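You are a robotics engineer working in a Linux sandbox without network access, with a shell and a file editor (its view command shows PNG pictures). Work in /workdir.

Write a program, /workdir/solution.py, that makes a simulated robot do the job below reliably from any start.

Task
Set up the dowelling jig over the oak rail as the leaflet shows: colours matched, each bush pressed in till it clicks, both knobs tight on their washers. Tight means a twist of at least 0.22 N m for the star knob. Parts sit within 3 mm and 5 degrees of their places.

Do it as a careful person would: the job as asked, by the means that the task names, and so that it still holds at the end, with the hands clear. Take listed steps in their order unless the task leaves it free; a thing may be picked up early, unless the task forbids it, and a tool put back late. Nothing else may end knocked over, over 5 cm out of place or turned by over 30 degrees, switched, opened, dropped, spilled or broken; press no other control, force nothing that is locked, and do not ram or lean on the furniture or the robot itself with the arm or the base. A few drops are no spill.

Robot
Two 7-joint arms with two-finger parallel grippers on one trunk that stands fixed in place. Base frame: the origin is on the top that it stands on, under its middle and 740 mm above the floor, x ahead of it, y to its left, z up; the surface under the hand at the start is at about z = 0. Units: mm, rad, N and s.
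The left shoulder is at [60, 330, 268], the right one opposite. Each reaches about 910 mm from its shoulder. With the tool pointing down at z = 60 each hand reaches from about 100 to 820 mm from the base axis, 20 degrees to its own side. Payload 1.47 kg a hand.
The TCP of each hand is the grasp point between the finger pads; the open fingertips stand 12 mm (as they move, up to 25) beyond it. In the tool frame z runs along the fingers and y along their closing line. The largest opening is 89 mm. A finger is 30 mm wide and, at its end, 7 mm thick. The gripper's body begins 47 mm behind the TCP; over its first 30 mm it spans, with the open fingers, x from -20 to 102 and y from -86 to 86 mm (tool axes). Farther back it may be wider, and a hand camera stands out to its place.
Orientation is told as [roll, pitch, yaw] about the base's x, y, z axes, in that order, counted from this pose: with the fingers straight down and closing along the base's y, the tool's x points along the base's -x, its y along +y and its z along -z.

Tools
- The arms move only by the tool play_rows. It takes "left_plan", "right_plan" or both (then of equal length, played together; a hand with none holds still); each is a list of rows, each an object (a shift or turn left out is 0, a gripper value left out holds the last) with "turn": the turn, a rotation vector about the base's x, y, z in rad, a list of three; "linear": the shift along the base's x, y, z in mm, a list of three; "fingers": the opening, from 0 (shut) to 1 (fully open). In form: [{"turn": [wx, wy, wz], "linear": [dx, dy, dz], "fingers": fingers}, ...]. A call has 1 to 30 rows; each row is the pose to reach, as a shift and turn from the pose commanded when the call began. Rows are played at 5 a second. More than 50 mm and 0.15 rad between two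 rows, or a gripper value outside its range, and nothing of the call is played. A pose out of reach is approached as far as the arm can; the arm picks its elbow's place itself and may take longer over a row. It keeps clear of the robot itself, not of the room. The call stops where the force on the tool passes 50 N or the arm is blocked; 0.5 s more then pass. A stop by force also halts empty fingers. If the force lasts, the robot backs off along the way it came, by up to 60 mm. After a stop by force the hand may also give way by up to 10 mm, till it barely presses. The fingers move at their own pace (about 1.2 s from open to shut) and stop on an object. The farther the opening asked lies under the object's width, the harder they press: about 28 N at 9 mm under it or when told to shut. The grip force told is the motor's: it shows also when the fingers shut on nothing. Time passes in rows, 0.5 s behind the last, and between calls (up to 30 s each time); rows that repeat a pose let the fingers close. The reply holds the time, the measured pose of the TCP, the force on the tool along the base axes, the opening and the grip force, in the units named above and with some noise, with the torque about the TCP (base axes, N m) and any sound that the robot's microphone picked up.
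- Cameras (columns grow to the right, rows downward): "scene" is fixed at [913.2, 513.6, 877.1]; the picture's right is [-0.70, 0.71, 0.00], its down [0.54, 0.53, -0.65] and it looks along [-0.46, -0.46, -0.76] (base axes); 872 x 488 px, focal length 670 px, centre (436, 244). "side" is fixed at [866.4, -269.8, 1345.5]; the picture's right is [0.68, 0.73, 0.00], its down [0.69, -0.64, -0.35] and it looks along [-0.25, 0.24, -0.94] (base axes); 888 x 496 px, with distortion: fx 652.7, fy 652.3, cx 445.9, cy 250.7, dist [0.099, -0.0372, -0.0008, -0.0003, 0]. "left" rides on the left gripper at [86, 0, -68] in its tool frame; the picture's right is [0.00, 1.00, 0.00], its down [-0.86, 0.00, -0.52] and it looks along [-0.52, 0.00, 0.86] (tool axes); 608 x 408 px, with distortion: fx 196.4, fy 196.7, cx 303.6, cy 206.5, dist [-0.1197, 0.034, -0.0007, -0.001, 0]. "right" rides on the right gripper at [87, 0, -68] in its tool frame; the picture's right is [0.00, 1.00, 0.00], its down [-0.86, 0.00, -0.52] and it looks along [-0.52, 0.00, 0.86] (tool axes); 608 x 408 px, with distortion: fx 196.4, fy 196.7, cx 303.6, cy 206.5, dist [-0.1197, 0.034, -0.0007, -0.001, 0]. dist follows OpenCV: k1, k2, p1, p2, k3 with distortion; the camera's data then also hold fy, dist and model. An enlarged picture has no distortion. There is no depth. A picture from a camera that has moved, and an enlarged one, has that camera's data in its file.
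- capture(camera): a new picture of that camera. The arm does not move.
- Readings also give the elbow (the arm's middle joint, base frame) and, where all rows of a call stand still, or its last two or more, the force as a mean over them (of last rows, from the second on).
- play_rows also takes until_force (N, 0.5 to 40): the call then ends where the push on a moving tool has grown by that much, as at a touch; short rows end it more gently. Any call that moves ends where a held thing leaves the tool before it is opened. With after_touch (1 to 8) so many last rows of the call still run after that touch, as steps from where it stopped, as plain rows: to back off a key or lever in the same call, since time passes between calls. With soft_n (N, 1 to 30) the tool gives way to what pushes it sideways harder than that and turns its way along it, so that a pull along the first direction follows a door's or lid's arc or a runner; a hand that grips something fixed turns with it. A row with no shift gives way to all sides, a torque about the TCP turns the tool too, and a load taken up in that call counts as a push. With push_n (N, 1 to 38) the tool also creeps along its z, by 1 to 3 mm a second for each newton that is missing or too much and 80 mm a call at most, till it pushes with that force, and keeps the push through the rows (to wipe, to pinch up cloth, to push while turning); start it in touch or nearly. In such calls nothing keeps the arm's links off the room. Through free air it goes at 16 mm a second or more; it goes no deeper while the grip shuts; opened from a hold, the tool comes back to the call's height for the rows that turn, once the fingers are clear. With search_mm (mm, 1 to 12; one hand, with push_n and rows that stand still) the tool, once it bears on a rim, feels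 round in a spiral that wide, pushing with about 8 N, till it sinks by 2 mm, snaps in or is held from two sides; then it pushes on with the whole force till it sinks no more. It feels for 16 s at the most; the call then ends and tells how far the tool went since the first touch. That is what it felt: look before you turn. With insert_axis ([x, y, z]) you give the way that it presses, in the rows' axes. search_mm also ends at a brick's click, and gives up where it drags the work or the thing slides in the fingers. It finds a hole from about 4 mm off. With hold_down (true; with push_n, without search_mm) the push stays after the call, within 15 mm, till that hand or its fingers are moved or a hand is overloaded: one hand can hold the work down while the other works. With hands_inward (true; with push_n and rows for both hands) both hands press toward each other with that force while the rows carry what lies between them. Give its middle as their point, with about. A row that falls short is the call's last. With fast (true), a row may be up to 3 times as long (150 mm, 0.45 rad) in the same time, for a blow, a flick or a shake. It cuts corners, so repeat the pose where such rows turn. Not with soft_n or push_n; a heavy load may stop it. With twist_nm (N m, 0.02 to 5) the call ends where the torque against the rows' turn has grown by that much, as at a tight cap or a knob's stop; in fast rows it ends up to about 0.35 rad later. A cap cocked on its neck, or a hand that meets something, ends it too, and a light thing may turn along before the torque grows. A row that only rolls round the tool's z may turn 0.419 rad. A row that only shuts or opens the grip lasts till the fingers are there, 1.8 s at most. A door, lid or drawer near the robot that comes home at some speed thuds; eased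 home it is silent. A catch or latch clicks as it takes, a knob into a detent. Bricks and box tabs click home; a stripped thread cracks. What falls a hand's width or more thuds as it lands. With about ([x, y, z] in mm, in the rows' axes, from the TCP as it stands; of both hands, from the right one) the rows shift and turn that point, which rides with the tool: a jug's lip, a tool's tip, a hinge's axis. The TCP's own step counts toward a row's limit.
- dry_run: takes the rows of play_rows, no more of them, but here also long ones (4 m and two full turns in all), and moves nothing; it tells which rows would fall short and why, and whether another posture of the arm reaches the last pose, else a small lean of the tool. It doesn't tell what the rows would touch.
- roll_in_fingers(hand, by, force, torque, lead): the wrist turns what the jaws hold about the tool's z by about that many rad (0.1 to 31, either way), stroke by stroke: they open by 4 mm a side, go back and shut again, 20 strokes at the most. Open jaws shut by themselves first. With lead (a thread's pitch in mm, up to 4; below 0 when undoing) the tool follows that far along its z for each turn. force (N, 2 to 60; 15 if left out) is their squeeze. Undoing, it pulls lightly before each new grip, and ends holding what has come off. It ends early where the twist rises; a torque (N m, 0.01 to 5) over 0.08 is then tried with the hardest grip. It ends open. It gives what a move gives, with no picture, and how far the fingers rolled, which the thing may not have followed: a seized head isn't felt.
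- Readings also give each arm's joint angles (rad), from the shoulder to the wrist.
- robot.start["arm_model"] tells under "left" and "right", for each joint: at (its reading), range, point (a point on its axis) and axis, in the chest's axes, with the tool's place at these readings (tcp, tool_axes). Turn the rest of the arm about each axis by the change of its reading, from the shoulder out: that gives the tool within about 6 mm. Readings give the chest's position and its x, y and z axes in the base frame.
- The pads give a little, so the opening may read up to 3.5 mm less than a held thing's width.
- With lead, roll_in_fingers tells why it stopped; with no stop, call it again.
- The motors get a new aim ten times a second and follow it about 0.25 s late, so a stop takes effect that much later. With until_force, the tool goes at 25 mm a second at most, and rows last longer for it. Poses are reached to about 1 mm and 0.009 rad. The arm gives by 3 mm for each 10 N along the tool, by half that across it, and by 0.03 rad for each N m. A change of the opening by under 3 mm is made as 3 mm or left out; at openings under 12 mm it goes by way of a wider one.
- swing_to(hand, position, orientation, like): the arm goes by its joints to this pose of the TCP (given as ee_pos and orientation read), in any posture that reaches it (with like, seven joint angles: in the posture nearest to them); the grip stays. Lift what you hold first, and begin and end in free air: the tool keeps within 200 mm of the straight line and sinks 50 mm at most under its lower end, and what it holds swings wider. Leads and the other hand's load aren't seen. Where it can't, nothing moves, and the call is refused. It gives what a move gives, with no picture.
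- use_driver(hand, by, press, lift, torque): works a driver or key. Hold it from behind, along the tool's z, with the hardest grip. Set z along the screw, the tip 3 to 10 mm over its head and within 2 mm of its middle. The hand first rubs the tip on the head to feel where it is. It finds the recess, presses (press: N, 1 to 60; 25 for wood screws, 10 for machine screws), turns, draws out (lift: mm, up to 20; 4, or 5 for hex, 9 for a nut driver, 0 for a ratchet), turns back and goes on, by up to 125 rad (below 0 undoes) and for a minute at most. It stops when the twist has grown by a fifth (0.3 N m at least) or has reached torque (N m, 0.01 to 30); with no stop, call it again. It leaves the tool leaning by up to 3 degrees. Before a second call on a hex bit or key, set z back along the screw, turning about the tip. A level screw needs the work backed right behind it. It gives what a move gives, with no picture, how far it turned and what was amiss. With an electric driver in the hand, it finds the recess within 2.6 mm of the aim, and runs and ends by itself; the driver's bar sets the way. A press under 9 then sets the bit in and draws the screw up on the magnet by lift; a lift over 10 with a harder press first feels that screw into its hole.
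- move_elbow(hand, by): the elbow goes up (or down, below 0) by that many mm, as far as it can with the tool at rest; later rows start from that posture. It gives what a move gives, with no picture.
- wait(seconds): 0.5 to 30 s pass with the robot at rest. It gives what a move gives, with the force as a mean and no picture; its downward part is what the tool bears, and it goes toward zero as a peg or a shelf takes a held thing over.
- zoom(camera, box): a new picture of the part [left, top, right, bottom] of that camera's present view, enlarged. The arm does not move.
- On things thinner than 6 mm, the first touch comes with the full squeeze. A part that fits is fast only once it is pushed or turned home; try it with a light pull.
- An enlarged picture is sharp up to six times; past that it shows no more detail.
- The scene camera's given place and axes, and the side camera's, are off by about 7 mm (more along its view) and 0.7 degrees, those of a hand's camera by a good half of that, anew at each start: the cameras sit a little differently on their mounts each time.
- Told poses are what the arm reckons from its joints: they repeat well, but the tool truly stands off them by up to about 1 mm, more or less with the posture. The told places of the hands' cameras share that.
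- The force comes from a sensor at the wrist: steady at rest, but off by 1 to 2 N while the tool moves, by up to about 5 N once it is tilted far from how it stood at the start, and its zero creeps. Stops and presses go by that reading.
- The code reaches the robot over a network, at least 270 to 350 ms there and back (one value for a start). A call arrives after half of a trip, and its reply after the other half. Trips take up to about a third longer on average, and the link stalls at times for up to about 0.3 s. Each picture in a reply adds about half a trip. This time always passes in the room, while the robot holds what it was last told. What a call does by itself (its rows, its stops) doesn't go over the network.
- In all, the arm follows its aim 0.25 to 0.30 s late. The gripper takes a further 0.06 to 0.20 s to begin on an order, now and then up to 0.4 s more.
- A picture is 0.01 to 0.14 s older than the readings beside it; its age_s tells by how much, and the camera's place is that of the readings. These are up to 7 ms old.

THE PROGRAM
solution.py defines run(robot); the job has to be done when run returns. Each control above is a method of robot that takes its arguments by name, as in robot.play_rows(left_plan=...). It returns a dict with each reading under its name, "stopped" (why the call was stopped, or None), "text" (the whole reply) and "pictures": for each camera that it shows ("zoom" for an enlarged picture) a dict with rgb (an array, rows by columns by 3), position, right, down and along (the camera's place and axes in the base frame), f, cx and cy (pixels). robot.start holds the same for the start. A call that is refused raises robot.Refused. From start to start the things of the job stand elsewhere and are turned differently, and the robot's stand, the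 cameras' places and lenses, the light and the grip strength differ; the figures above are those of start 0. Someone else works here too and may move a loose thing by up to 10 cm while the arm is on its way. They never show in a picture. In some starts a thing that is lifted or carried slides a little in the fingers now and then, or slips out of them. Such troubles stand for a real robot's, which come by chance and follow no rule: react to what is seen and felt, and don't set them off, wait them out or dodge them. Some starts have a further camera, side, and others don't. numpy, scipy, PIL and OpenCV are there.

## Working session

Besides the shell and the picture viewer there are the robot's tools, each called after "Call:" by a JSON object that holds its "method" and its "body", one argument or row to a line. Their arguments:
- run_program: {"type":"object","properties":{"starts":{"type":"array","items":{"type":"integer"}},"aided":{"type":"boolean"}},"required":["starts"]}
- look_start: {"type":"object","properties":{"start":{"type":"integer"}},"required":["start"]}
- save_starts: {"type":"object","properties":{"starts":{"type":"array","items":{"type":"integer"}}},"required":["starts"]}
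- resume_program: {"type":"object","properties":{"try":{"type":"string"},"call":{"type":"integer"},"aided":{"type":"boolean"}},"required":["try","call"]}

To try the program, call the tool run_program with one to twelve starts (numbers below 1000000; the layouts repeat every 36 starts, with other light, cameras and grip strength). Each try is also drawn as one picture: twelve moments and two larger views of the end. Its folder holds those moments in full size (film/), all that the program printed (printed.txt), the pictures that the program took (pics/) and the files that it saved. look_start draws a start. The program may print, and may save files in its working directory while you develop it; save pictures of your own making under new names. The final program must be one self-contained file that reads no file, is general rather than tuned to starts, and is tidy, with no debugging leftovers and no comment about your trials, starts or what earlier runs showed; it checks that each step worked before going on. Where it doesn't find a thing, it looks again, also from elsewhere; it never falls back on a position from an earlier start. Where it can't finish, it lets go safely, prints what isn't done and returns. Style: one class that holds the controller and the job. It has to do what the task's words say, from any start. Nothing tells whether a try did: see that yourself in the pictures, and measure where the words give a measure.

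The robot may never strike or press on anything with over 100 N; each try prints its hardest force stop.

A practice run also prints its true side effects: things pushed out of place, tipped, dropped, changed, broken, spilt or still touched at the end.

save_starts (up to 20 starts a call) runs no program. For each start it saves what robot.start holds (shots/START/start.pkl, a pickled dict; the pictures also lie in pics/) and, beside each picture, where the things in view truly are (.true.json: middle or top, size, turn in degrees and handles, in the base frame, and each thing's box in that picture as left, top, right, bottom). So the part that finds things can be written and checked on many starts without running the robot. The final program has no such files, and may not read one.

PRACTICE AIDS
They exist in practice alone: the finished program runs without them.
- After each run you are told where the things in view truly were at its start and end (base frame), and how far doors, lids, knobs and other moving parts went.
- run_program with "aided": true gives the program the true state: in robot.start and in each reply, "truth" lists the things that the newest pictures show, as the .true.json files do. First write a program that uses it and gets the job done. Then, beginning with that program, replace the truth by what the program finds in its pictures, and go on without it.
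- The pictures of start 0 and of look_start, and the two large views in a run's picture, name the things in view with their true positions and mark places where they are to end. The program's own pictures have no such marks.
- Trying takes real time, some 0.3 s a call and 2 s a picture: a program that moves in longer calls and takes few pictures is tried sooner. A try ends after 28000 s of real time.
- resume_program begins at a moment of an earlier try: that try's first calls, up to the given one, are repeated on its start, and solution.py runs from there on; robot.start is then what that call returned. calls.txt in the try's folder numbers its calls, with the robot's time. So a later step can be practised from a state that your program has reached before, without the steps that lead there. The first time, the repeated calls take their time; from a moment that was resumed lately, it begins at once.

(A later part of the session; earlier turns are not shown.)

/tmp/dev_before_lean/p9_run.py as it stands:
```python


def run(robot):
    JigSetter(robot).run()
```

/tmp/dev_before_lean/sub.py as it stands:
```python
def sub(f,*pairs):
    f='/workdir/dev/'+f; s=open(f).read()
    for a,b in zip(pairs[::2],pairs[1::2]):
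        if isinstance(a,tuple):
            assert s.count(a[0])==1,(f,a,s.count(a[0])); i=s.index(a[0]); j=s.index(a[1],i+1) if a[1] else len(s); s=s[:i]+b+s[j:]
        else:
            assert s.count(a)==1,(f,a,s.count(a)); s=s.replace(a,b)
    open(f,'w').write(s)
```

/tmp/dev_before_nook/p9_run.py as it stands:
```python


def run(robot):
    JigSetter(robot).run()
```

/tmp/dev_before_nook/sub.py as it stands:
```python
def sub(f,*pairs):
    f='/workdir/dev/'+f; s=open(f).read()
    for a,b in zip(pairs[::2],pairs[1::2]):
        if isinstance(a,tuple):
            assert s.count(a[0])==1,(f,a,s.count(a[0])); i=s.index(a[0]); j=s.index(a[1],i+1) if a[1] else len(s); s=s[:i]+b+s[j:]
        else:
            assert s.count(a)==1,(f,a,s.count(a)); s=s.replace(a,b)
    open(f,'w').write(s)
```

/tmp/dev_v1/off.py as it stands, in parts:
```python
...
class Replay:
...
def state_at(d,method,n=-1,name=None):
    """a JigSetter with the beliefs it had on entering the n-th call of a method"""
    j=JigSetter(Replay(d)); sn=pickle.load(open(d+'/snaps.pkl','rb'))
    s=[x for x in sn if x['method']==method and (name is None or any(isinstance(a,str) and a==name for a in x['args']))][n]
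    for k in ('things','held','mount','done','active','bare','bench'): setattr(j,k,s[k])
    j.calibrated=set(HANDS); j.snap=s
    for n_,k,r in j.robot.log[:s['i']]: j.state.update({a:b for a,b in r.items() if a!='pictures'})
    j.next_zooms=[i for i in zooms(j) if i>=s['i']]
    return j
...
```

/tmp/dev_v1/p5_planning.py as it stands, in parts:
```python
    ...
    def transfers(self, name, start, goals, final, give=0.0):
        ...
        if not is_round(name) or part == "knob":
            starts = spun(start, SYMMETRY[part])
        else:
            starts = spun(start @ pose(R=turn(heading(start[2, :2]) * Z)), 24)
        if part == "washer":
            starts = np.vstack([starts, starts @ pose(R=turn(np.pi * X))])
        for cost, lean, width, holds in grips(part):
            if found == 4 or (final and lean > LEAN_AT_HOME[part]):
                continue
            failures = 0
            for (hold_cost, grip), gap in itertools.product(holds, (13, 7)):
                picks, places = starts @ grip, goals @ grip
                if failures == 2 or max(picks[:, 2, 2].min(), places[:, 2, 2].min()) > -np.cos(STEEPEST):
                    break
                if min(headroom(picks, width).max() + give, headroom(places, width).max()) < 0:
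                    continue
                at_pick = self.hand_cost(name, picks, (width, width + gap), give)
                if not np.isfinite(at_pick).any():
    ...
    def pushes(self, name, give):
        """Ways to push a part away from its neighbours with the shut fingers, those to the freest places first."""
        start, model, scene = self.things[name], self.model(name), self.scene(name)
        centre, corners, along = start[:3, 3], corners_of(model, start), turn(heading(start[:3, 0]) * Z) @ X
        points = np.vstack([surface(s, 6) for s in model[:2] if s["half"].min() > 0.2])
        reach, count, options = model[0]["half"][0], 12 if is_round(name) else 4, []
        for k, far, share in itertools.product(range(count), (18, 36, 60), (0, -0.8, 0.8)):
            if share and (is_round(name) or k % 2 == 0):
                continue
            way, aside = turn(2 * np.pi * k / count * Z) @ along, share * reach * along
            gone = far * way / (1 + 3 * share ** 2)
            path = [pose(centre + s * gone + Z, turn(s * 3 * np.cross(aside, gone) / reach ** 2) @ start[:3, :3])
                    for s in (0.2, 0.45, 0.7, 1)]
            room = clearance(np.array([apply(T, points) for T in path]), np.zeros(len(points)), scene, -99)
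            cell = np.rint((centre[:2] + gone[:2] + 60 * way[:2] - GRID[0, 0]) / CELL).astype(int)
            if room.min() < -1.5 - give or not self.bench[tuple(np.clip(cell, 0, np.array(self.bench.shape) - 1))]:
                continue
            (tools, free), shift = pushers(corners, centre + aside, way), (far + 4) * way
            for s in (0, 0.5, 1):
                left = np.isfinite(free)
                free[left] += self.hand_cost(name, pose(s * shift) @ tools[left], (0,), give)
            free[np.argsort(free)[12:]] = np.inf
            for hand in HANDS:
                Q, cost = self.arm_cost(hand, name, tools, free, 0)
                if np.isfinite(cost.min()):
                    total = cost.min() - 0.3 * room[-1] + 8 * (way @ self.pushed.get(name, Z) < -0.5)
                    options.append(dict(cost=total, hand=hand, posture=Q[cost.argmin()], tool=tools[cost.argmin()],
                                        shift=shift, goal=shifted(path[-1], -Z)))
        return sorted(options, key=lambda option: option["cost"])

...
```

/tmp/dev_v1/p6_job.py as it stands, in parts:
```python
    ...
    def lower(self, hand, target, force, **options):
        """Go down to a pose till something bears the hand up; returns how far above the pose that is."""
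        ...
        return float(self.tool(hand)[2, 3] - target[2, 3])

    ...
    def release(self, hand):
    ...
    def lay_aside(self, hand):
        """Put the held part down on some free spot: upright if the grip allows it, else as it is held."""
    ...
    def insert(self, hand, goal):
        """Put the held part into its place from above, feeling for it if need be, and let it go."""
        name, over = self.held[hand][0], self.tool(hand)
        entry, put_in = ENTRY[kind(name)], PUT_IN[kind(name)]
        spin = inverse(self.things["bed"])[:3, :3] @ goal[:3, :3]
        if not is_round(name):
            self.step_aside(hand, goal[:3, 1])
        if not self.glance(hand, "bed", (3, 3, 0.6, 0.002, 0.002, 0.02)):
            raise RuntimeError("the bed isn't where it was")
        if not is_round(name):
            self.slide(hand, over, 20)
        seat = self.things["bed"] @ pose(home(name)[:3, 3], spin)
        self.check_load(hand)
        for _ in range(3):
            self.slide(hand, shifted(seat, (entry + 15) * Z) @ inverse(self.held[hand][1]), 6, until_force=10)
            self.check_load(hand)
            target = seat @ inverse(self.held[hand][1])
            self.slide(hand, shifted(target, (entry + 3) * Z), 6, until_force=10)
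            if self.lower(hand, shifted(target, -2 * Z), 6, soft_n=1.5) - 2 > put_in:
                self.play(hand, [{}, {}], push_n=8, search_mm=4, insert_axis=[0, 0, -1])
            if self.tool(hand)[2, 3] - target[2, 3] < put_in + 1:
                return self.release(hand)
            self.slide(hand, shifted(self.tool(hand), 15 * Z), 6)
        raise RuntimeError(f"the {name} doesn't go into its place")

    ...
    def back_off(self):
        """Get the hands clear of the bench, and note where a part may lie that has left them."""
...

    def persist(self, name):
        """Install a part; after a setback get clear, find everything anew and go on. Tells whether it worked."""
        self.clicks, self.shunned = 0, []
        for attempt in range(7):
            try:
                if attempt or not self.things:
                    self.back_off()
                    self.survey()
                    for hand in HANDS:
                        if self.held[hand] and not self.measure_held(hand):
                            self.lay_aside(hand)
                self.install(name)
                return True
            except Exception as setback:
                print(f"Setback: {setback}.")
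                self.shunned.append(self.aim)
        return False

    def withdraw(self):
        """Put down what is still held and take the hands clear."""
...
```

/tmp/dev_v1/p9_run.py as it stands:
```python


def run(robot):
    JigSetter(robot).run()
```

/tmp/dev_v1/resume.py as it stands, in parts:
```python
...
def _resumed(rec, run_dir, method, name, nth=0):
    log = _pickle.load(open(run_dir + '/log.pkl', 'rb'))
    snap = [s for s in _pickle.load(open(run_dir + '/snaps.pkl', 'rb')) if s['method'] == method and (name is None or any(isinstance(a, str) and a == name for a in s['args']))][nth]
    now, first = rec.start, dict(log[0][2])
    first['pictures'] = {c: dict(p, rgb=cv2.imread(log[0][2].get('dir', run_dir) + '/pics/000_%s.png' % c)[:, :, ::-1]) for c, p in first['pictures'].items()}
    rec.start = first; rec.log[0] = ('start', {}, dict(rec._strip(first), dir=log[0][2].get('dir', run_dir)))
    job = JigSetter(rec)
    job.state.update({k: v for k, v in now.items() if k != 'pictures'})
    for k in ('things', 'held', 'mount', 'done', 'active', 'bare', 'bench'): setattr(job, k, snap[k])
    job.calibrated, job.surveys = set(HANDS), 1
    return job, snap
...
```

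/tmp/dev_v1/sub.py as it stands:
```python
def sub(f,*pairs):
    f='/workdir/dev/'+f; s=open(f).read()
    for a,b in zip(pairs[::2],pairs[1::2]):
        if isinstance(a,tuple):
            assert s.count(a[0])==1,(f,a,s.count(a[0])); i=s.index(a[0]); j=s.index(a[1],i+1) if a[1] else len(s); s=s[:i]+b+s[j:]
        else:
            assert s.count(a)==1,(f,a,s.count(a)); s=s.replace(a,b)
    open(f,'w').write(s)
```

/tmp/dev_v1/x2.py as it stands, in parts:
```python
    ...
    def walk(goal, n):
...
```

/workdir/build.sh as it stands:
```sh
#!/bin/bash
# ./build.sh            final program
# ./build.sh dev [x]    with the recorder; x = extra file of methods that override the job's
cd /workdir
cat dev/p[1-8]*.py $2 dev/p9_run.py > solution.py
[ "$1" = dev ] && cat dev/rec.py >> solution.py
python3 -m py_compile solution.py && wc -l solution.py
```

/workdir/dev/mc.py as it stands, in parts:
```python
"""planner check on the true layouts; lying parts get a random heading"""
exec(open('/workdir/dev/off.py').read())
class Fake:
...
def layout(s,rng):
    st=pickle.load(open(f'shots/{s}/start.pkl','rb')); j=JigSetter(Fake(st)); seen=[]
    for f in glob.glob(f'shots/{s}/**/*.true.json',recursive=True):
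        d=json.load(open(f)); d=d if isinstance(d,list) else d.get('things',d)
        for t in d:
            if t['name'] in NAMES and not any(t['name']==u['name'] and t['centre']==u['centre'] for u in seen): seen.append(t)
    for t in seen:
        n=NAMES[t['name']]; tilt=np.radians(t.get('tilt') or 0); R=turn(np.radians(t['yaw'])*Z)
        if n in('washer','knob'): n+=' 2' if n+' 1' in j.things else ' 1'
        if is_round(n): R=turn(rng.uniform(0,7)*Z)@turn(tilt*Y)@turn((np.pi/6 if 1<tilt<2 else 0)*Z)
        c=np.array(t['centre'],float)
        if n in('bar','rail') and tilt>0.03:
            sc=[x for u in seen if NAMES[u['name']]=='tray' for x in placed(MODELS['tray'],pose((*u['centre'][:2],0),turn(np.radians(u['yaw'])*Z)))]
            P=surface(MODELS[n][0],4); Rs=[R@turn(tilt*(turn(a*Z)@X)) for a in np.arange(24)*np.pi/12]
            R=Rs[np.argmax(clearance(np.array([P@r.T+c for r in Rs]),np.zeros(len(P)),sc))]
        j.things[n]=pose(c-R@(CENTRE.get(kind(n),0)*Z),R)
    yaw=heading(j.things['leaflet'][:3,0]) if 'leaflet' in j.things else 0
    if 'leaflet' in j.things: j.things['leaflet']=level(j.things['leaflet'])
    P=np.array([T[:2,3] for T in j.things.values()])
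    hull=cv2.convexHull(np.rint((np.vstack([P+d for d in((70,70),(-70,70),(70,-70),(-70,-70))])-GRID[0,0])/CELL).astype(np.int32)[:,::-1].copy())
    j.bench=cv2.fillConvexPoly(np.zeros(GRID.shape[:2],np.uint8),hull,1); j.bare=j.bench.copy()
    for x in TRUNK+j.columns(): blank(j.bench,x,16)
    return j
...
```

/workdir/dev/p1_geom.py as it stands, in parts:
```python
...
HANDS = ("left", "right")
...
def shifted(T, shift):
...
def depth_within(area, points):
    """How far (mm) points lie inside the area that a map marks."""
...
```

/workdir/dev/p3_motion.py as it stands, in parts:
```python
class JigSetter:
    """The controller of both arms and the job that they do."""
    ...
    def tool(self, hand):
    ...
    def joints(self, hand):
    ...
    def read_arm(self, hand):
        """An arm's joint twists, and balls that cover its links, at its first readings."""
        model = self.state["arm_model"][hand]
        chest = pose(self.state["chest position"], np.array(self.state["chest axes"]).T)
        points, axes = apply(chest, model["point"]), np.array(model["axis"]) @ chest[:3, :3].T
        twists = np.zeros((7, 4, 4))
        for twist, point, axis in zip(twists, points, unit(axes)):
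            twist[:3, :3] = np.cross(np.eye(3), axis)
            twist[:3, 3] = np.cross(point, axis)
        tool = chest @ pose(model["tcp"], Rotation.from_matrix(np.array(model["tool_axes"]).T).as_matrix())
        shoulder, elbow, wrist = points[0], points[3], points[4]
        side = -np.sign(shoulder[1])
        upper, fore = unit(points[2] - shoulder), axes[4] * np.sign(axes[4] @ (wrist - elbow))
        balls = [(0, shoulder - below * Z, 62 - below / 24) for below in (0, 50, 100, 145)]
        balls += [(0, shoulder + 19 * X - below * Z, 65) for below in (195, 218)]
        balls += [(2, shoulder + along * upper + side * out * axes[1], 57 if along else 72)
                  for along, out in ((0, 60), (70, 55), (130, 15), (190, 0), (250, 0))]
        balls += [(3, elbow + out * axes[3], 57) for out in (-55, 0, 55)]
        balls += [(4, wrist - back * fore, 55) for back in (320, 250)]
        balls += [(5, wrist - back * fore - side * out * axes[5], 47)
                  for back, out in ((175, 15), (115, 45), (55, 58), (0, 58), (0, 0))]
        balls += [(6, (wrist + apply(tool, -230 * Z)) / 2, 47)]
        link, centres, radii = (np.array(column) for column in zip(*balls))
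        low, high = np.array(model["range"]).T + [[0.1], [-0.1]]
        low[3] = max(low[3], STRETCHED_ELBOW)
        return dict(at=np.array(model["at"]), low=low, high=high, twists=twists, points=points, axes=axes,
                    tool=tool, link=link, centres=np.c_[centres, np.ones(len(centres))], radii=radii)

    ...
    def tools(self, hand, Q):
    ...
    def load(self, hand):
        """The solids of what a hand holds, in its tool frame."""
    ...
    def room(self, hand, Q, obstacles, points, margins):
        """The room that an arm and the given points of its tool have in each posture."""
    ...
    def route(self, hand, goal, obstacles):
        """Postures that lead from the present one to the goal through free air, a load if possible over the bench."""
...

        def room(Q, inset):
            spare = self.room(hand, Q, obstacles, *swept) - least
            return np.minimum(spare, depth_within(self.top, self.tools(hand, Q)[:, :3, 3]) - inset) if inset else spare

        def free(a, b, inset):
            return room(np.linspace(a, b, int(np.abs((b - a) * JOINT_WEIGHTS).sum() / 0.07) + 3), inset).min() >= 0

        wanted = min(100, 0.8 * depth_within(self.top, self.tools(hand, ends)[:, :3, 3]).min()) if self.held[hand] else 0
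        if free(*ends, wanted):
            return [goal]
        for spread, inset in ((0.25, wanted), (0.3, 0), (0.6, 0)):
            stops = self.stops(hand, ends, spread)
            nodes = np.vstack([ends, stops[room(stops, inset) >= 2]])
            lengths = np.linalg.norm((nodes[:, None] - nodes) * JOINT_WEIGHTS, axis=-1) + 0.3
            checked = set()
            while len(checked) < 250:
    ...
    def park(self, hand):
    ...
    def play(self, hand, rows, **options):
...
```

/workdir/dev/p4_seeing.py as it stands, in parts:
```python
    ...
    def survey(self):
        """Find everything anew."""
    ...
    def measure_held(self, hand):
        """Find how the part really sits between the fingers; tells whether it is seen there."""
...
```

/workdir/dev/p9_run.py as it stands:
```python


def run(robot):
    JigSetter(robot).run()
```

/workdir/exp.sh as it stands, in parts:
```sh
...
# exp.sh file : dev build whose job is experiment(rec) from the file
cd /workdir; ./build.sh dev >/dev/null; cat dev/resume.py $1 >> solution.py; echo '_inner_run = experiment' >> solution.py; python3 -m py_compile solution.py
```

```bash
cd /workdir; cat > /tmp/e5.py <<'E'
import sys; sys.path.insert(0,'/workdir/dev')
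from sub import sub
sub('p6_job.py','''    def persist(self, name):''','''    def unload(self):
        """Get the hands clear, and lay aside what they still hold if that can be done."""
        self.back_off()
        for hand in HANDS:
            try:
                if self.held[hand]:
                    self.lay_aside(hand)
            except RuntimeError as setback:
                print(f"Setback: {setback}.")
                self.back_off()

    def persist(self, name):''',
'''                    self.back_off()
                    self.survey()
                    for hand in HANDS:
                        if self.held[hand] and not self.measure_held(hand):
                            self.lay_aside(hand)
''','''                    self.unload()
                    self.survey()
''',
'''                self.back_off()
                if self.held[hand]:
                    self.lay_aside(hand)
                self.park(hand)''','''                self.unload()
                self.park(hand)''')
sub('p5_planning.py',('            cell = np.rint((centre[:2] + gone[:2]','                continue\n            (tools, free)'),
'''            if room.min() < -1.5 - give or depth_within(self.bench, centre + gone + 60 * way)[0] < 1:
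''')
sub('p3_motion.py','''        wanted = min(100, 0.8 * depth_within(self.top, self.tools(hand, ends)[:, :3, 3]).min()) if self.held[hand] else 0
''','''        wanted = 0
        if self.held[hand]:
            wanted = min(100, 0.8 * depth_within(self.top, self.tools(hand, ends)[:, :3, 3]).min())
''')
sub('off.py','''    j.calibrated=set(HANDS); j.snap=s
''','''    j.calibrated=set(HANDS); j.snap=s
    if j.bench is not None: j.top=cv2.fillConvexPoly(j.bench.copy(),cv2.convexHull(cv2.findNonZero(j.bench)),1)
''')
sub('resume.py','''    job.calibrated, job.surveys''','''    job.top = cv2.fillConvexPoly(job.bench.copy(), cv2.convexHull(cv2.findNonZero(job.bench)), 1)
    job.calibrated, job.surveys''')
sub('mc.py','j.bare=j.bench.copy()','j.bare=j.bench.copy(); j.top=j.bench.copy()')
E
python3 /tmp/e5.py; cat > /tmp/t49.py <<'E'
exec(open('/workdir/dev/off.py').read())
n=0; tot=0; longer=0
for d in sorted(glob.glob('runs/02[128]_*')):
    try: sn=pickle.load(open(d+'/snaps.pkl','rb')); rp=Replay(d)
    except Exception as e: continue
    j=JigSetter(rp); log=rp.log; out=[]
    for a,s in enumerate(sn):
        if s['method']=='route' and s['held'][s['args'][0]]:
            h,goal,obst=s['args']
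            for k in ('things','held','mount','done','active','bare','bench'): setattr(j,k,s[k])
            j.top=cv2.fillConvexPoly(j.bench.copy(),cv2.convexHull(cv2.findNonZero(j.bench)),1)
            j.state.update(next(r for n_,k,r in log[:s['i']][::-1] if 'time_s' in r))
            t=time.time()
            try: R=j.route(h,goal,obst)
            except RuntimeError as e: out.append('FAIL'); continue
            Qs=[j.joints(h)]+R; P=j.tools(h,np.vstack([np.linspace(p,q,15) for p,q in zip(Qs,Qs[1:])]))[:,:3,3]; r=depth_within(j.top,P); n+=1; longer+=len(R)>1
            if r.min()<105 or P[:,2].max()>260 or time.time()-t>3: out.append('%s %.0f(%.0f,%.0f) z%.0f n%d %.0fs'%(s['held'][h][0],r.min(),r[0],r[-1],P[:,2].max(),len(R),time.time()-t))
    if out: print(d[5:],'; '.join(out))
print(n,longer)
E
python3 /tmp/t49.py
```

```text
021_start45 washer 2 168(258,168) z322 n1 0s
021_start54 yellow 81(165,81) z113 n1 0s; yellow 96(96,272) z147 n2 0s; washer 2 153(287,153) z314 n1 0s
021_start57 blue 145(218,145) z304 n2 0s; washer 2 195(340,195) z318 n1 0s
028_start28 washer 2 11(338,11) z375 n1 0s; washer 2 11(11,273) z400 n1 0s; washer 2 273(273,357) z404 n1 0s; washer 2 13(357,13) z401 n1 0s; washer 2 15(15,141) z370 n1 0s
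028_start30 rail 112(246,233) z398 n2 0s; red 105(105,112) z100 n1 0s
028_start48 washer 2 245(344,245) z277 n1 0s
196 21
```

```bash
cd /workdir; cat runs/030_start34/pics/000_left.json | cut -c1-120; echo; cat > dev/x8.py <<'E'

    _plain_insert, _forced = insert, set()

    def insert(self, hand, goal):
        name = self.held[hand][0]
        if name not in self._forced and np.linalg.norm(self.lens['left']['told'][:3, 3] - LEFT34) > 0.5:
            self._forced.add(name)
            raise RuntimeError("forced")
        return self._plain_insert(hand, goal)

    def run(self):
        steps = ['rail', 'bar', 'red']
        while steps and self.persist(steps[0]):
            steps.pop(0)
        self.withdraw()
        print('left', steps)
E
python3 - <<'E'
import json
p=json.load(open('/workdir/runs/030_start34/pics/000_left.json'))['position']
s=open('/workdir/dev/x8.py').read().replace('LEFT34',str(tuple(p))); open('/workdir/dev/x8.py','w').write(s)
E
./build.sh dev dev/x8.py
```

```text
{"position": [375.9, -11.3, 410.2], "right": [-0.0007, 1.0, -0.0008], "down": [0.8568, 0.001, 0.5158], "along": [0.5158,

2016 solution.py
```

Call:
{"method": "run_program", "body": {
  "starts": [34,53,43,70],
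  "aided": true
}}

```text
start 34: the program ran to its end; ended at 399 s after 218 calls; force stops 0; side effects: none; picture: runs/031_start34/film.png
truly, at the start (base frame, mm): grey jig bed middle [356.0, -251.0, 33.0], turned 73.0 degrees; oak rail middle [189.0, -17.0, 21.0], turned -35.0 degrees; guide bar middle [237.0, 81.0, 20.0], turned 149.0 degrees; thick washer middle [546.0, -338.0, 20.0], turned -45.0 degrees; thick washer middle [610.0, -402.0, 20.0], turned -45.0 degrees; red drill bush middle [443.0, -379.0, 12.0], turned 57.0 degrees; yellow drill bush middle [494.0, -433.0, 12.0], turned -151.0 degrees; blue drill bush middle [694.0, -402.0, 12.0], turned 55.0 degrees; star knob middle [579.0, -247.0, 24.0], turned -161.0 degrees; star knob middle [653.0, -358.0, 24.0], turned -45.0 degrees; dowelling jig leaflet middle [651.0, -73.0, 133.0], turned -40.0 degrees; bush board middle [580.0, -368.0, 11.0], turned -45.0 degrees; guide bar board middle [188.0, 33.0, 9.0], turned -35.0 degrees
truly, at the end (base frame, mm): grey jig bed middle [356.0, -251.0, 33.0], turned 73.0 degrees; oak rail middle [356.0, -251.0, 24.0], turned -107.0 degrees; guide bar middle [356.0, -251.0, 42.0], turned 73.0 degrees; thick washer middle [546.0, -338.0, 20.0], turned -45.0 degrees; thick washer middle [610.0, -402.0, 20.0], turned -45.0 degrees; red drill bush middle [341.0, -299.0, 49.0], turned 52.0 degrees; yellow drill bush middle [494.0, -433.0, 12.0], turned -151.0 degrees; blue drill bush middle [694.0, -402.0, 12.0], turned 55.0 degrees; star knob middle [579.0, -247.0, 24.0], turned -161.0 degrees; star knob middle [653.0, -358.0, 24.0], turned -45.0 degrees
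Setback: the rail isn't seen in the fingers.
left []

start 53: the program ran to its end; ended at 759 s after 401 calls; force stops 0; side effects: none; picture: runs/031_start53/film.png
truly, at the start (base frame, mm): grey jig bed middle [392.0, -277.0, 33.0], turned 45.0 degrees; oak rail middle [230.0, -96.0, 21.0], turned -13.0 degrees; guide bar middle [330.0, 9.0, 6.0], turned 131.0 degrees; thick washer middle [581.0, -373.0, 20.0], turned -45.0 degrees; thick washer middle [645.0, -437.0, 20.0], turned -45.0 degrees; red drill bush middle [540.0, -474.0, 12.0], turned 54.0 degrees; yellow drill bush middle [605.0, -408.0, 21.0], turned -54.0 degrees; blue drill bush middle [503.0, -439.0, 12.0], turned 127.0 degrees; star knob middle [624.0, -330.0, 24.0], turned -45.0 degrees; star knob middle [557.0, -565.0, 15.0], turned 99.0 degrees; dowelling jig leaflet middle [504.0, 43.0, 133.0], turned -45.0 degrees; bush board middle [615.0, -403.0, 11.0], turned -45.0 degrees; guide bar board middle [198.0, 0.0, 9.0], turned -45.0 degrees
truly, at the end (base frame, mm): grey jig bed middle [392.0, -277.0, 33.0], turned 45.0 degrees; oak rail middle [392.0, -277.0, 24.0], turned -135.0 degrees; guide bar middle [392.0, -277.0, 42.0], turned 45.0 degrees; thick washer middle [581.0, -373.0, 20.0], turned -45.0 degrees; thick washer middle [645.0, -437.0, 20.0], turned -45.0 degrees; red drill bush middle [357.0, -312.0, 49.0], turned 22.0 degrees; yellow drill bush middle [605.0, -408.0, 21.0], turned -54.0 degrees; blue drill bush middle [503.0, -439.0, 12.0], turned 127.0 degrees; star knob middle [624.0, -330.0, 24.0], turned -45.0 degrees; star knob middle [557.0, -565.0, 15.0], turned 99.0 degrees
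Setback: the rail isn't seen in the fingers.
Setback: forced.
Setback: forced.
Setback: forced.
left []

start 43: the program ran to its end; ended at 709 s after 375 calls; force stops 0; side effects: none; picture: runs/031_start43/film.png
truly, at the start (base frame, mm): grey jig bed middle [559.0, 31.0, 33.0], turned 95.0 degrees; oak rail middle [850.0, -90.0, 17.0], turned -168.0 degrees; guide bar middle [810.0, -32.0, 23.0], turned -171.0 degrees; thick washer middle [272.0, 1.0, 20.0], turned 174.0 degrees; thick washer middle [182.0, 10.0, 20.0], turned 174.0 degrees; red drill bush middle [235.0, 102.0, 14.0], turned 158.0 degrees; yellow drill bush middle [140.0, 5.0, 21.0], turned 6.0 degrees; blue drill bush middle [292.0, 56.0, 23.0], turned 174.0 degrees; star knob middle [225.0, -3.0, 24.0], turned -96.0 degrees; star knob middle [178.0, -79.0, 24.0], turned -52.0 degrees; dowelling jig leaflet middle [559.0, -272.0, 133.0], turned -176.0 degrees; bush board middle [227.0, 2.0, 11.0], turned 174.0 degrees
truly, at the end (base frame, mm): grey jig bed middle [559.0, 31.0, 33.0], turned 95.0 degrees; oak rail middle [559.0, 31.0, 24.0], turned -86.0 degrees; guide bar middle [559.0, 32.0, 42.0], turned 95.0 degrees; thick washer middle [272.0, 1.0, 20.0], turned 174.0 degrees; thick washer middle [182.0, 10.0, 20.0], turned 174.0 degrees; red drill bush middle [563.0, -18.0, 49.0], turned -94.0 degrees; yellow drill bush middle [140.0, 5.0, 21.0], turned 6.0 degrees; blue drill bush middle [292.0, 56.0, 23.0], turned 174.0 degrees; star knob middle [225.0, -3.0, 24.0], turned -96.0 degrees; star knob middle [178.0, -79.0, 24.0], turned -52.0 degrees
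Setback: forced.
Setback: forced.
Setback: forced.
left []

start 70: the program ran to its end; ended at 689 s after 366 calls; force stops 0; side effects: none; picture: runs/031_start70/film.png
truly, at the start (base frame, mm): grey jig bed middle [356.0, -251.0, 33.0], turned 73.0 degrees; oak rail middle [189.0, -17.0, 21.0], turned -35.0 degrees; guide bar middle [237.0, 81.0, 20.0], turned 149.0 degrees; thick washer middle [546.0, -338.0, 20.0], turned -45.0 degrees; thick washer middle [610.0, -402.0, 20.0], turned -45.0 degrees; red drill bush middle [443.0, -379.0, 12.0], turned 57.0 degrees; yellow drill bush middle [494.0, -433.0, 12.0], turned -151.0 degrees; blue drill bush middle [694.0, -402.0, 12.0], turned 55.0 degrees; star knob middle [579.0, -247.0, 24.0], turned -161.0 degrees; star knob middle [653.0, -358.0, 24.0], turned -45.0 degrees; dowelling jig leaflet middle [651.0, -73.0, 133.0], turned -40.0 degrees; guide bar board middle [188.0, 33.0, 9.0], turned -35.0 degrees; bush board middle [580.0, -368.0, 11.0], turned -45.0 degrees
truly, at the end (base frame, mm): grey jig bed middle [356.0, -251.0, 33.0], turned 73.0 degrees; oak rail middle [356.0, -251.0, 24.0], turned 73.0 degrees; guide bar middle [356.0, -251.0, 42.0], turned 73.0 degrees; thick washer middle [546.0, -338.0, 20.0], turned -45.0 degrees; thick washer middle [610.0, -402.0, 20.0], turned -45.0 degrees; red drill bush middle [342.0, -299.0, 49.0], turned 136.0 degrees; yellow drill bush middle [494.0, -433.0, 12.0], turned -151.0 degrees; blue drill bush middle [694.0, -402.0, 12.0], turned 55.0 degrees; star knob middle [579.0, -247.0, 24.0], turned -161.0 degrees; star knob middle [653.0, -358.0, 24.0], turned -45.0 degrees
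Setback: forced.
Setback: forced.
Setback: forced.
left []
```

```bash
cd /workdir; sed -n 2,42p runs/031_start34/out.txt | cut -c1-190; echo; sed -n 2,16p runs/031_start53/out.txt | cut -c1-190; grep -h "held s" runs/02[128]*/out.txt | awk '{print substr($4,2,3)}' | sort | uniq -c | tr '\n' ' '
```

```text
36 63s  route 2
46 80s  route 2
69 131s survey bed(355,-251,-0 t0) leaflet(652,-73,2 t0) board(581,-368,1 t0) rail(189,-17,22 t5) bar(237,80,16 t13) tray(189,35,-0 t0) red(444,-379,17 t1) washer 1(547,-337,19 t3) yellow(49
69 131s PLAN rail right home c2.5 [ 0.   0.  20.1] 13 tilts 0 0 cpu 1.0
72 137s  glance rail s0.97 d [ 1.8  1.4 -1.7] [-1. 11.  2.] 
74 143s  lower 0.2 F [0.1 0.1 0.2]
76 147s    . play_rows [189.3 -16.8  96.5] F [0.1 0.1 0.1] Tz 0.01 o 25.9 stopped in row 8 (right hand): the held thing left the tool; the commanded pose is now the measured one
77 147s  held s0.29 [-0.1 -0.1 20.2] d [0. 0. 0.] [0. 0. 0.] o 25.9 Fz 0.1
77 147s !! pick the rail isn't seen in the fingers
77 147s PRINT Setback: the rail isn't seen in the fingers.
79 152s back_off 
133 237s survey bed(356,-252,0 t0) leaflet(652,-73,2 t0) board(581,-368,2 t0) rail(191,-17,21 t6) bar(236,79,17 t14) tray(188,34,0 t0) washer 1(546,-338,19 t14) red(444,-379,17 t2) blue(695,
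133 237s PLAN rail right home c2.7 [ 0.   0.  20.1] 13 tilts -0 0 cpu 0.8
136 247s  glance rail s0.97 d [ 1.   3.5 -1.2] [-11.   5.  -0.] 
138 252s  lower 0.3 F [ 0.4 -0.1 -0.3]
141 257s  held s0.96 [ 0.3  0.4 21. ] d [-0.2  0.6  0.3] [ 6.  0. -0.] o 45.9 Fz -1.2
141 257s pick rail True
144 262s  glance bed s0.77 d [ 0.5  2.2 -0.2] [-1.  1. -1.] 
146 264s  held s0.96 [ 0.8  0.1 20.5] d [ 0.6 -0.3 -0.5] [ 3. -1. -0.] o 45.9 Fz -1.2
148 268s  held s0.94 [ 0.8  0.7 19.9] d [ 0.   0.5 -0.6] [10.  2.  1.] o 45.9 Fz -1.0
150 272s  lower 2.5 F [ 0.4 -0.1  0.4]
152 276s insert right 
156 281s  examine rail s0.99 [ 356.7 -251.    23.1] t0 err[ 0.7 -0.  -0.9] t0 rel [-0.9 -0.3 -0.9]
156 281s install rail 
156 281s PLAN bar right home c1.9 [ 0.   0.  19.4] 13 tilts -3 0 cpu 0.8
159 286s  glance bar s0.76 d [ 0.4  2.4 -0.2] [-2. 14. 15.] 
161 292s  lower -0.1 F [-0.2 -0.1  0.1]
164 297s  held s0.73 [ 1.5 -0.3 17.3] d [ 1.6 -0.5 -2. ] [-6. 19. -0.] o 41.4 Fz -3.2
164 297s pick bar True
167 302s  glance bed s0.89 d [-0.1 -1.3 -0.1] [ 0. -1.  0.] 
169 304s  held s0.81 [ 1.1 -0.2 17.9] d [-0.4  0.1  0.6] [-5. -3.  1.] o 41.4 Fz -3.3
171 306s  held s0.78 [ 1.3  0.  17.9] d [ 0.2  0.2 -0. ] [-4.  2. -1.] o 41.4 Fz -3.0
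173 310s  lower 24.6 F [ 1.  -0.2 -2.9]
174 319s    . play_rows [ 355.8 -250.7   61. ] F [ 2.2  0.2 -1.6] Tz 0.01 o 40.7 stopped in row 2 (right hand): it sank and bears again, or is held from two sides; the commanded pose is now 
176 323s insert right 
180 329s  examine bar s0.88 [ 356.9 -251.2   41.6] t0 err[ 0.9 -0.2 -0.4] t0 rel [ 0.2 -0.2 -0.4]
180 329s install bar 
180 329s PLAN red right home c1.4 [10.  0. 19.] 13 tilts -13 -15 cpu 4.1
183 337s  glance red s0.95 d [ 0.9  0.1 -0.5] [-2. -6.  3.] 
185 343s  lower -0.6 F [0.2 0.1 0.1]
188 347s  held s0.85 [ 9.   0.1 19.9] d [-0.8  0.1  1.2] [  1. -12.  -2.] o 25.9 Fz 0.0

36 64s  route 2
46 79s  route 2
66 119s survey bed(392,-277,-0 t0) leaflet(505,42,3 t0) board(617,-404,-0 t0) rail(230,-95,24 t6) bar(330,10,8 t1) tray(198,0,0 t0) washer 1(646,-438,20 t3) red(540,-475,17 t1) yellow(605,-4
66 119s PLAN rail right home c2.7 [ 0.   0.  20.1] 13 tilts 1 0 cpu 1.2
69 126s  glance rail s0.96 d [ 0.7  0.7 -2.1] [  3. -22.  14.] 
71 132s  lower -0.1 F [0.2 0.2 0.5]
73 136s    . play_rows [230.3 -95.9 110.4] F [0.  0.4 0.2] Tz 0.0 o 16.3 stopped in row 9 (right hand): the held thing left the tool; the commanded pose is now the measured one
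74 136s  held s0.22 [-0.3  0.1 20.2] d [0. 0. 0.] [0. 0. 0.] o 16.3 Fz 0.2
74 136s !! pick the rail isn't seen in the fingers
74 136s PRINT Setback: the rail isn't seen in the fingers.
76 141s back_off 
117 207s survey bed(394,-278,-1 t0) leaflet(506,42,4 t0) board(617,-403,0 t0) rail(233,-88,21 t4) bar(331,9,7 t2) tray(198,0,1 t0) yellow(606,-409,25 t1) washer 1(582,-374,19 t1) knob 1(557,
117 207s PLAN rail right home c2.7 [ 0.   0.  20.1] 13 tilts -0 0 cpu 0.8
120 213s  glance rail s0.98 d [ 1.4  1.3 -1. ] [-15.   4.  -2.] 
122 219s  lower 0.5 F [0.2 0.2 0.4]
      1 0.3       5 0.4      23 0.5      31 0.6      87 0.7     214 0.8     183 0.9 
```

```bash
cd /workdir; cat > solution.py <<'E'
import numpy as np
def show(tag, r):
    print(tag, r['right_ee_pos'], r['right_orientation'], 'F', r['right_force'], 'M', r['right_wrist_torque'], r['right_opening'])
    print('   ', ' / '.join(l for l in r['text'].splitlines() if not l.startswith(('left_', 'right_', 'chest', 'time_s', 'truth')))[:420])
def truth(robot):
    r = robot.capture(camera='scene')
    print('   ', [(t['name'], t['centre'], t['yaw'], t.get('tilt')) for t in r['truth'] if t['name'] in ('guide bar', 'grey jig bed')])
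def run(robot):
    show('start', robot.start); truth(robot)
    for k in range(2):
        r = robot.play_rows(right_plan=[{}, {}], push_n=8, search_mm=4, insert_axis=[0, 0, -1]); show('again', r); truth(robot)
E
```

```text
(no output)
```

Call:
{"method": "resume_program", "body": {
  "try": "runs/030_start34",
  "call": 110,
  "aided": true
}}

```text
start 34: the program ran to its end; ended at 224 s after 5 calls; force stops 0; side effects: dj rail is still touched; dj bar is still touched; picture: runs/032_start34/film.png
truly, at the start (base frame, mm): grey jig bed middle [356.0, -251.0, 33.0], turned 73.0 degrees; oak rail middle [189.0, -17.0, 21.0], turned -35.0 degrees; guide bar middle [237.0, 81.0, 20.0], turned 149.0 degrees; thick washer middle [546.0, -338.0, 20.0], turned -45.0 degrees; thick washer middle [610.0, -402.0, 20.0], turned -45.0 degrees; red drill bush middle [443.0, -379.0, 12.0], turned 57.0 degrees; yellow drill bush middle [494.0, -433.0, 12.0], turned -151.0 degrees; blue drill bush middle [694.0, -402.0, 12.0], turned 55.0 degrees; star knob middle [579.0, -247.0, 24.0], turned -161.0 degrees; star knob middle [653.0, -358.0, 24.0], turned -45.0 degrees; dowelling jig leaflet middle [651.0, -73.0, 133.0], turned -40.0 degrees; bush board middle [580.0, -368.0, 11.0], turned -45.0 degrees; guide bar board middle [188.0, 33.0, 9.0], turned -35.0 degrees
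truly, at the end (base frame, mm): grey jig bed middle [356.0, -251.0, 33.0], turned 73.0 degrees; oak rail middle [356.0, -251.0, 24.0], turned -107.0 degrees; guide bar middle [356.0, -251.0, 44.0], turned 73.0 degrees; thick washer middle [546.0, -338.0, 20.0], turned -45.0 degrees; thick washer middle [610.0, -402.0, 20.0], turned -45.0 degrees; red drill bush middle [443.0, -379.0, 12.0], turned 57.0 degrees; yellow drill bush middle [494.0, -433.0, 12.0], turned -151.0 degrees; blue drill bush middle [694.0, -402.0, 12.0], turned 55.0 degrees; star knob middle [579.0, -247.0, 24.0], turned -161.0 degrees; star knob middle [653.0, -358.0, 24.0], turned -45.0 degrees; bush board middle [580.0, -368.0, 11.0], turned -45.0 degrees; guide bar board middle [187.0, 32.0, 9.0], turned -35.0 degrees; dowelling jig leaflet middle [651.0, -73.0, 133.0], turned -40.0 degrees
start [356.3, -251.0, 83.9] [0.031, 0.007, -1.861] F [0.7, 0.5, -2.1] M [0.06, -0.06, 0.06] 41.4
    right joints allow a turn about the tool's z of: [4.887, -2.793] / the right tool went since the first touch: [-1.6, -1.0, -5.0] / stopped in row 2 (right hand): it sank and bears again, or is held from two sides; the commanded pose is now the measured one
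    [('grey jig bed', [356.0, -251.0, 33.0], 73.0, 0), ('guide bar', [356.0, -251.0, 66.0], 73.0, 13)]
again [356.1, -250.7, 81.8] [0.031, 0.026, -1.857] F [1.7, 0.7, -2.1] M [-0.04, -0.04, -0.08] 41.4
    right joints allow a turn about the tool's z of: [4.887, -2.793] / the right tool went since the first touch: [-0.2, 0.3, -2.0] / stopped in row 2 (right hand): it sank and bears again, or is held from two sides; the commanded pose is now the measured one
    [('grey jig bed', [356.0, -251.0, 33.0], 73.0, 0), ('guide bar', [356.0, -251.0, 64.0], 73.0, 10)]
again [356.0, -250.3, 61.0] [0.007, 0.042, -1.86] F [1.7, -1.2, -2.0] M [-0.04, 0.07, -0.08] 40.7
    right joints allow a turn about the tool's z of: [4.887, -2.094] / the right tool went since the first touch: [0.1, 0.6, -20.7] / stopped in row 2 (right hand): it sank and bears again, or is held from two sides; the commanded pose is now the measured one
    [('grey jig bed', [356.0, -251.0, 33.0], 73.0, 0), ('guide bar', [356.0, -251.0, 44.0], 73.0, 5)]
```

```bash
cd /workdir; n=$(grep -n "doesn't go into" runs/028_start28/out.txt | head -1 | cut -d: -f1); sed -n "$((n-19)),$((n+16))p" runs/028_start28/out.txt | cut -c1-210; python3 - <<'E'
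import pickle
log=pickle.load(open('/workdir/runs/028_start28/log.pkl','rb'))
for i,(n,k,r) in enumerate(log):
    if 'search_mm' in k: print(i,[l[:110] for l in r['text'].splitlines() if 'went since' in l or 'stopped' in l])
E
```

```text
289 528s insert right 
293 533s  examine washer 1 s0.82 [ 334.9 -370.8   50.2] t0 err[ 0.9  0.2 -0.8] t0 rel [ 0.6 -0.1 -0.8]
293 533s install washer 1 
293 533s PLAN washer 2 right home c1.5 [ 0.   0.  21.5] 13 tilts -6 0 cpu 8.8
296 547s  glance washer 2 s0.93 d [-0.   0.  -0.4] [-15.  -2.   4.] 
298 552s  lower -0.3 F [-0.5  0.2  0.2]
301 557s  held s0.89 [ 1.7 -0.3 20.1] d [ 1.6 -0.6 -1.5] [ 1. 96. -1.] o 25.2 Fz 0.0
301 557s pick washer 2 True
303 560s  glance bed s0.90 d [-0.6 -0.3 -0.4] [1. 0. 1.] 
304 560s  held s0.86 [ 2.4 -0.3 19.2] d [ 0.7 -0.  -0.9] [ 1. 19. -0.] o 25.2 Fz -0.2
306 564s  held s0.87 [ 3.3 -0.3 18. ] d [ 0.9 -0.  -1.2] [ 0.  6. -0.] o 25.2 Fz 0.2
308 568s  lower 22.0 F [-0.6  0.  -0.2]
309 577s    . play_rows [ 491.8 -194.    83.2] F [-1.2 -0.4  0.8] Tz -0.01 o 24.0 stopped in row 2 (right hand): it sank and bears again, or is held from two sides; the commanded pose is now the measured one
312 580s  held s0.72 [ 2.6 -0.1 18. ] d [-0.7  0.2  0. ] [  0. 264.  -1.] o 24.0 Fz 0.0
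314 583s  lower 20.7 F [-1.1 -0.1  0.8]
315 588s    . play_rows [ 494.6 -197.6   76.8] F [0.  0.  1.4] Tz -0.02 o 24.0 stopped in row 2 (right hand): it sank and bears again, or is held from two sides; the commanded pose is now the measured one
318 591s  held s0.65 [ 3.1 -0.1 17.8] d [ 0.5  0.  -0.2] [-0.  8.  1.] o 24.0 Fz 0.2
320 595s  lower 20.5 F [-0.8  0.   1. ]
321 601s    . play_rows [ 494.8 -197.7   77. ] F [-0.8 -0.3  1.7] Tz -0.04 o 24.0 stopped in row 2 (right hand): it sank and bears again, or is held from two sides; the commanded pose is now the measured one
322 602s !! insert the washer 2 doesn't go into its place
322 602s PRINT Setback: the washer 2 doesn't go into its place.
324 606s back_off 
348 652s  route 2
357 666s survey bed(413,-282,1 t0) leaflet(569,-3,3 t0) board(616,-404,1 t0) tray(199,6,0 t0) knob 1(644,-351,31 t0) knob 2(607,-280,31 t0)
358 666s  held s0.59 [ 2.8 -0.  25.4] d [-0.3  0.1  7.6] [ -1. 465.   2.] o 24.0 Fz -0.2
358 666s  route 2
363 685s  lower -0.2 F [-0.8  0.2 -0.1]
365 689s put_down right 
365 689s lay_aside right 
369 694s  examine washer 2 s0.93 [ 454.9 -582.4    3.4] t2 err[-0.1 -0.4  0.4] t0 rel [316.4 228.9 -48.2]
373 702s  examine bed s0.87 [ 412.5 -281.6   -0. ] t0 err[0.5 0.4 0. ] t0 rel True
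373 702s PLAN washer 2 right home c1.8 [ 0.   0.  22.9] 13 tilts -2 0 cpu 0.2
376 707s  glance washer 2 s0.88 d [ 0.4 -0.4 -0.2] [-4. -1.  2.] 
378 712s  lower -0.3 F [-0.8  0.2 -0.1]
381 716s  held s0.96 [ 0.8 -0.3 22.9] d [ 0.7 -0.1 -0. ] [ 0. 28.  0.] o 24.8 Fz 0.0
381 716s pick washer 2 True
180 ['the right tool went since the first touch: [-1.7, -0.1, -7.6]', 'stopped in row 2 (right hand): it sank and bears again, or is held from two sides; the commanded pose is now t']
309 ['the right tool went since the first touch: [1.8, -1.7, -4.8]', 'stopped in row 2 (right hand): it sank and bears again, or is held from two sides; the commanded pose is now t']
315 ['the right tool went since the first touch: [-0.4, -1.8, -10.5]', 'stopped in row 2 (right hand): it sank and bears again, or is held from two sides; the commanded pose is now t']
321 ['the right tool went since the first touch: [0.6, -2.3, -10.3]', 'stopped in row 2 (right hand): it sank and bears again, or is held from two sides; the commanded pose is now t']
389 ['the right tool went since the first touch: [-1.9, -0.4, -0.2]']
```

```bash
cd /workdir; cat > /tmp/e6.py <<'E'
import sys; sys.path.insert(0,'/workdir/dev')
from sub import sub
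sub('p6_job.py',('            if self.lower(hand, shifted(target, -2 * Z), 6, soft_n=1.5)','                return self.release(hand)'),
'''            if self.feel_in(hand, target, put_in) < put_in + 1:
''',
'''    def insert(self, hand, goal):''','''    def feel_in(self, hand, target, near):
        """Lower the held part, and feel round for its way on for as long as it sinks; returns the height left."""
        height, before = self.lower(hand, shifted(target, -2 * Z), 6, soft_n=1.5) - 2, np.inf
        while near < height < before - 1.2:
            self.play(hand, [{}, {}], push_n=8, search_mm=4, insert_axis=[0, 0, -1])
            height, before = self.tool(hand)[2, 3] - target[2, 3], height
        return height

    def insert(self, hand, goal):''')
E
python3 /tmp/e6.py; sed -n '/def feel_in/,/def press/p' dev/p6_job.py; python3 - <<'E'
import pickle,glob,re,collections
c=collections.Counter()
for d in sorted(glob.glob('/workdir/runs/0[23][1289]_*/log.pkl')):
    try: log=pickle.load(open(d,'rb'))
    except: continue
    for i,(n,k,r) in enumerate(log):
        if 'search_mm' in k: c[str(r['stopped'])[30:100]]+=1
print(c)
E
```

```text
    def feel_in(self, hand, target, near):
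        """Lower the held part, and feel round for its way on for as long as it sinks; returns the height left."""
        height, before = self.lower(hand, shifted(target, -2 * Z), 6, soft_n=1.5) - 2, np.inf
        while near < height < before - 1.2:
            self.play(hand, [{}, {}], push_n=8, search_mm=4, insert_axis=[0, 0, -1])
            height, before = self.tool(hand)[2, 3] - target[2, 3], height
        return height

    def insert(self, hand, goal):
        """Put the held part into its place from above, feeling for it if need be, and let it go."""
        name, over = self.held[hand][0], self.tool(hand)
        entry, put_in = ENTRY[kind(name)], PUT_IN[kind(name)]
        spin = inverse(self.things["bed"])[:3, :3] @ goal[:3, :3]
        if not is_round(name):
            self.step_aside(hand, goal[:3, 1])
        if not self.glance(hand, "bed", (3, 3, 0.6, 0.002, 0.002, 0.02)):
            raise RuntimeError("the bed isn't where it was")
        if not is_round(name):
            self.slide(hand, over, 20)
        seat = self.things["bed"] @ pose(home(name)[:3, 3], spin)
        self.check_load(hand)
        for _ in range(3):
            self.slide(hand, shifted(seat, (entry + 15) * Z) @ inverse(self.held[hand][1]), 6, until_force=10)
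            self.check_load(hand)
            target = seat @ inverse(self.held[hand][1])
            self.slide(hand, shifted(target, (entry + 3) * Z), 6, until_force=10)
            if self.feel_in(hand, target, put_in) < put_in + 1:
                return self.release(hand)
            self.slide(hand, shifted(self.tool(hand), 15 * Z), 6)
        raise RuntimeError(f"the {name} doesn't go into its place")

    def press(self, name):
Counter({' it sank and bears again, or is held from two sides; the commanded pos': 55, '': 12, 'it sank and bears again, or is held from two sides; the commanded pose': 8})
```

```bash
cd /workdir; ./build.sh; awk 'length>120' solution.py | head; cp solution.py final_v2.py; python3 - <<'E'
import ast,re
src=open('/workdir/solution.py').read(); t=ast.parse(src)
names=[n.name for n in ast.walk(t) if isinstance(n,ast.FunctionDef)]+[x.id for n in t.body if isinstance(n,ast.Assign) for x in ast.walk(n.targets[0]) if isinstance(x,ast.Name)]
print('unused',[n for n in names if len(re.findall(r'\b'+n+r'\b',src))<2])
print('attrs',[a for a in set(re.findall(r'self\.(\w+)',src)) if len(re.findall(r'self\.'+a+r'\b',src))<2 and a not in names])
E
```

```text
1925 solution.py
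unused ['__init__']
attrs []
```

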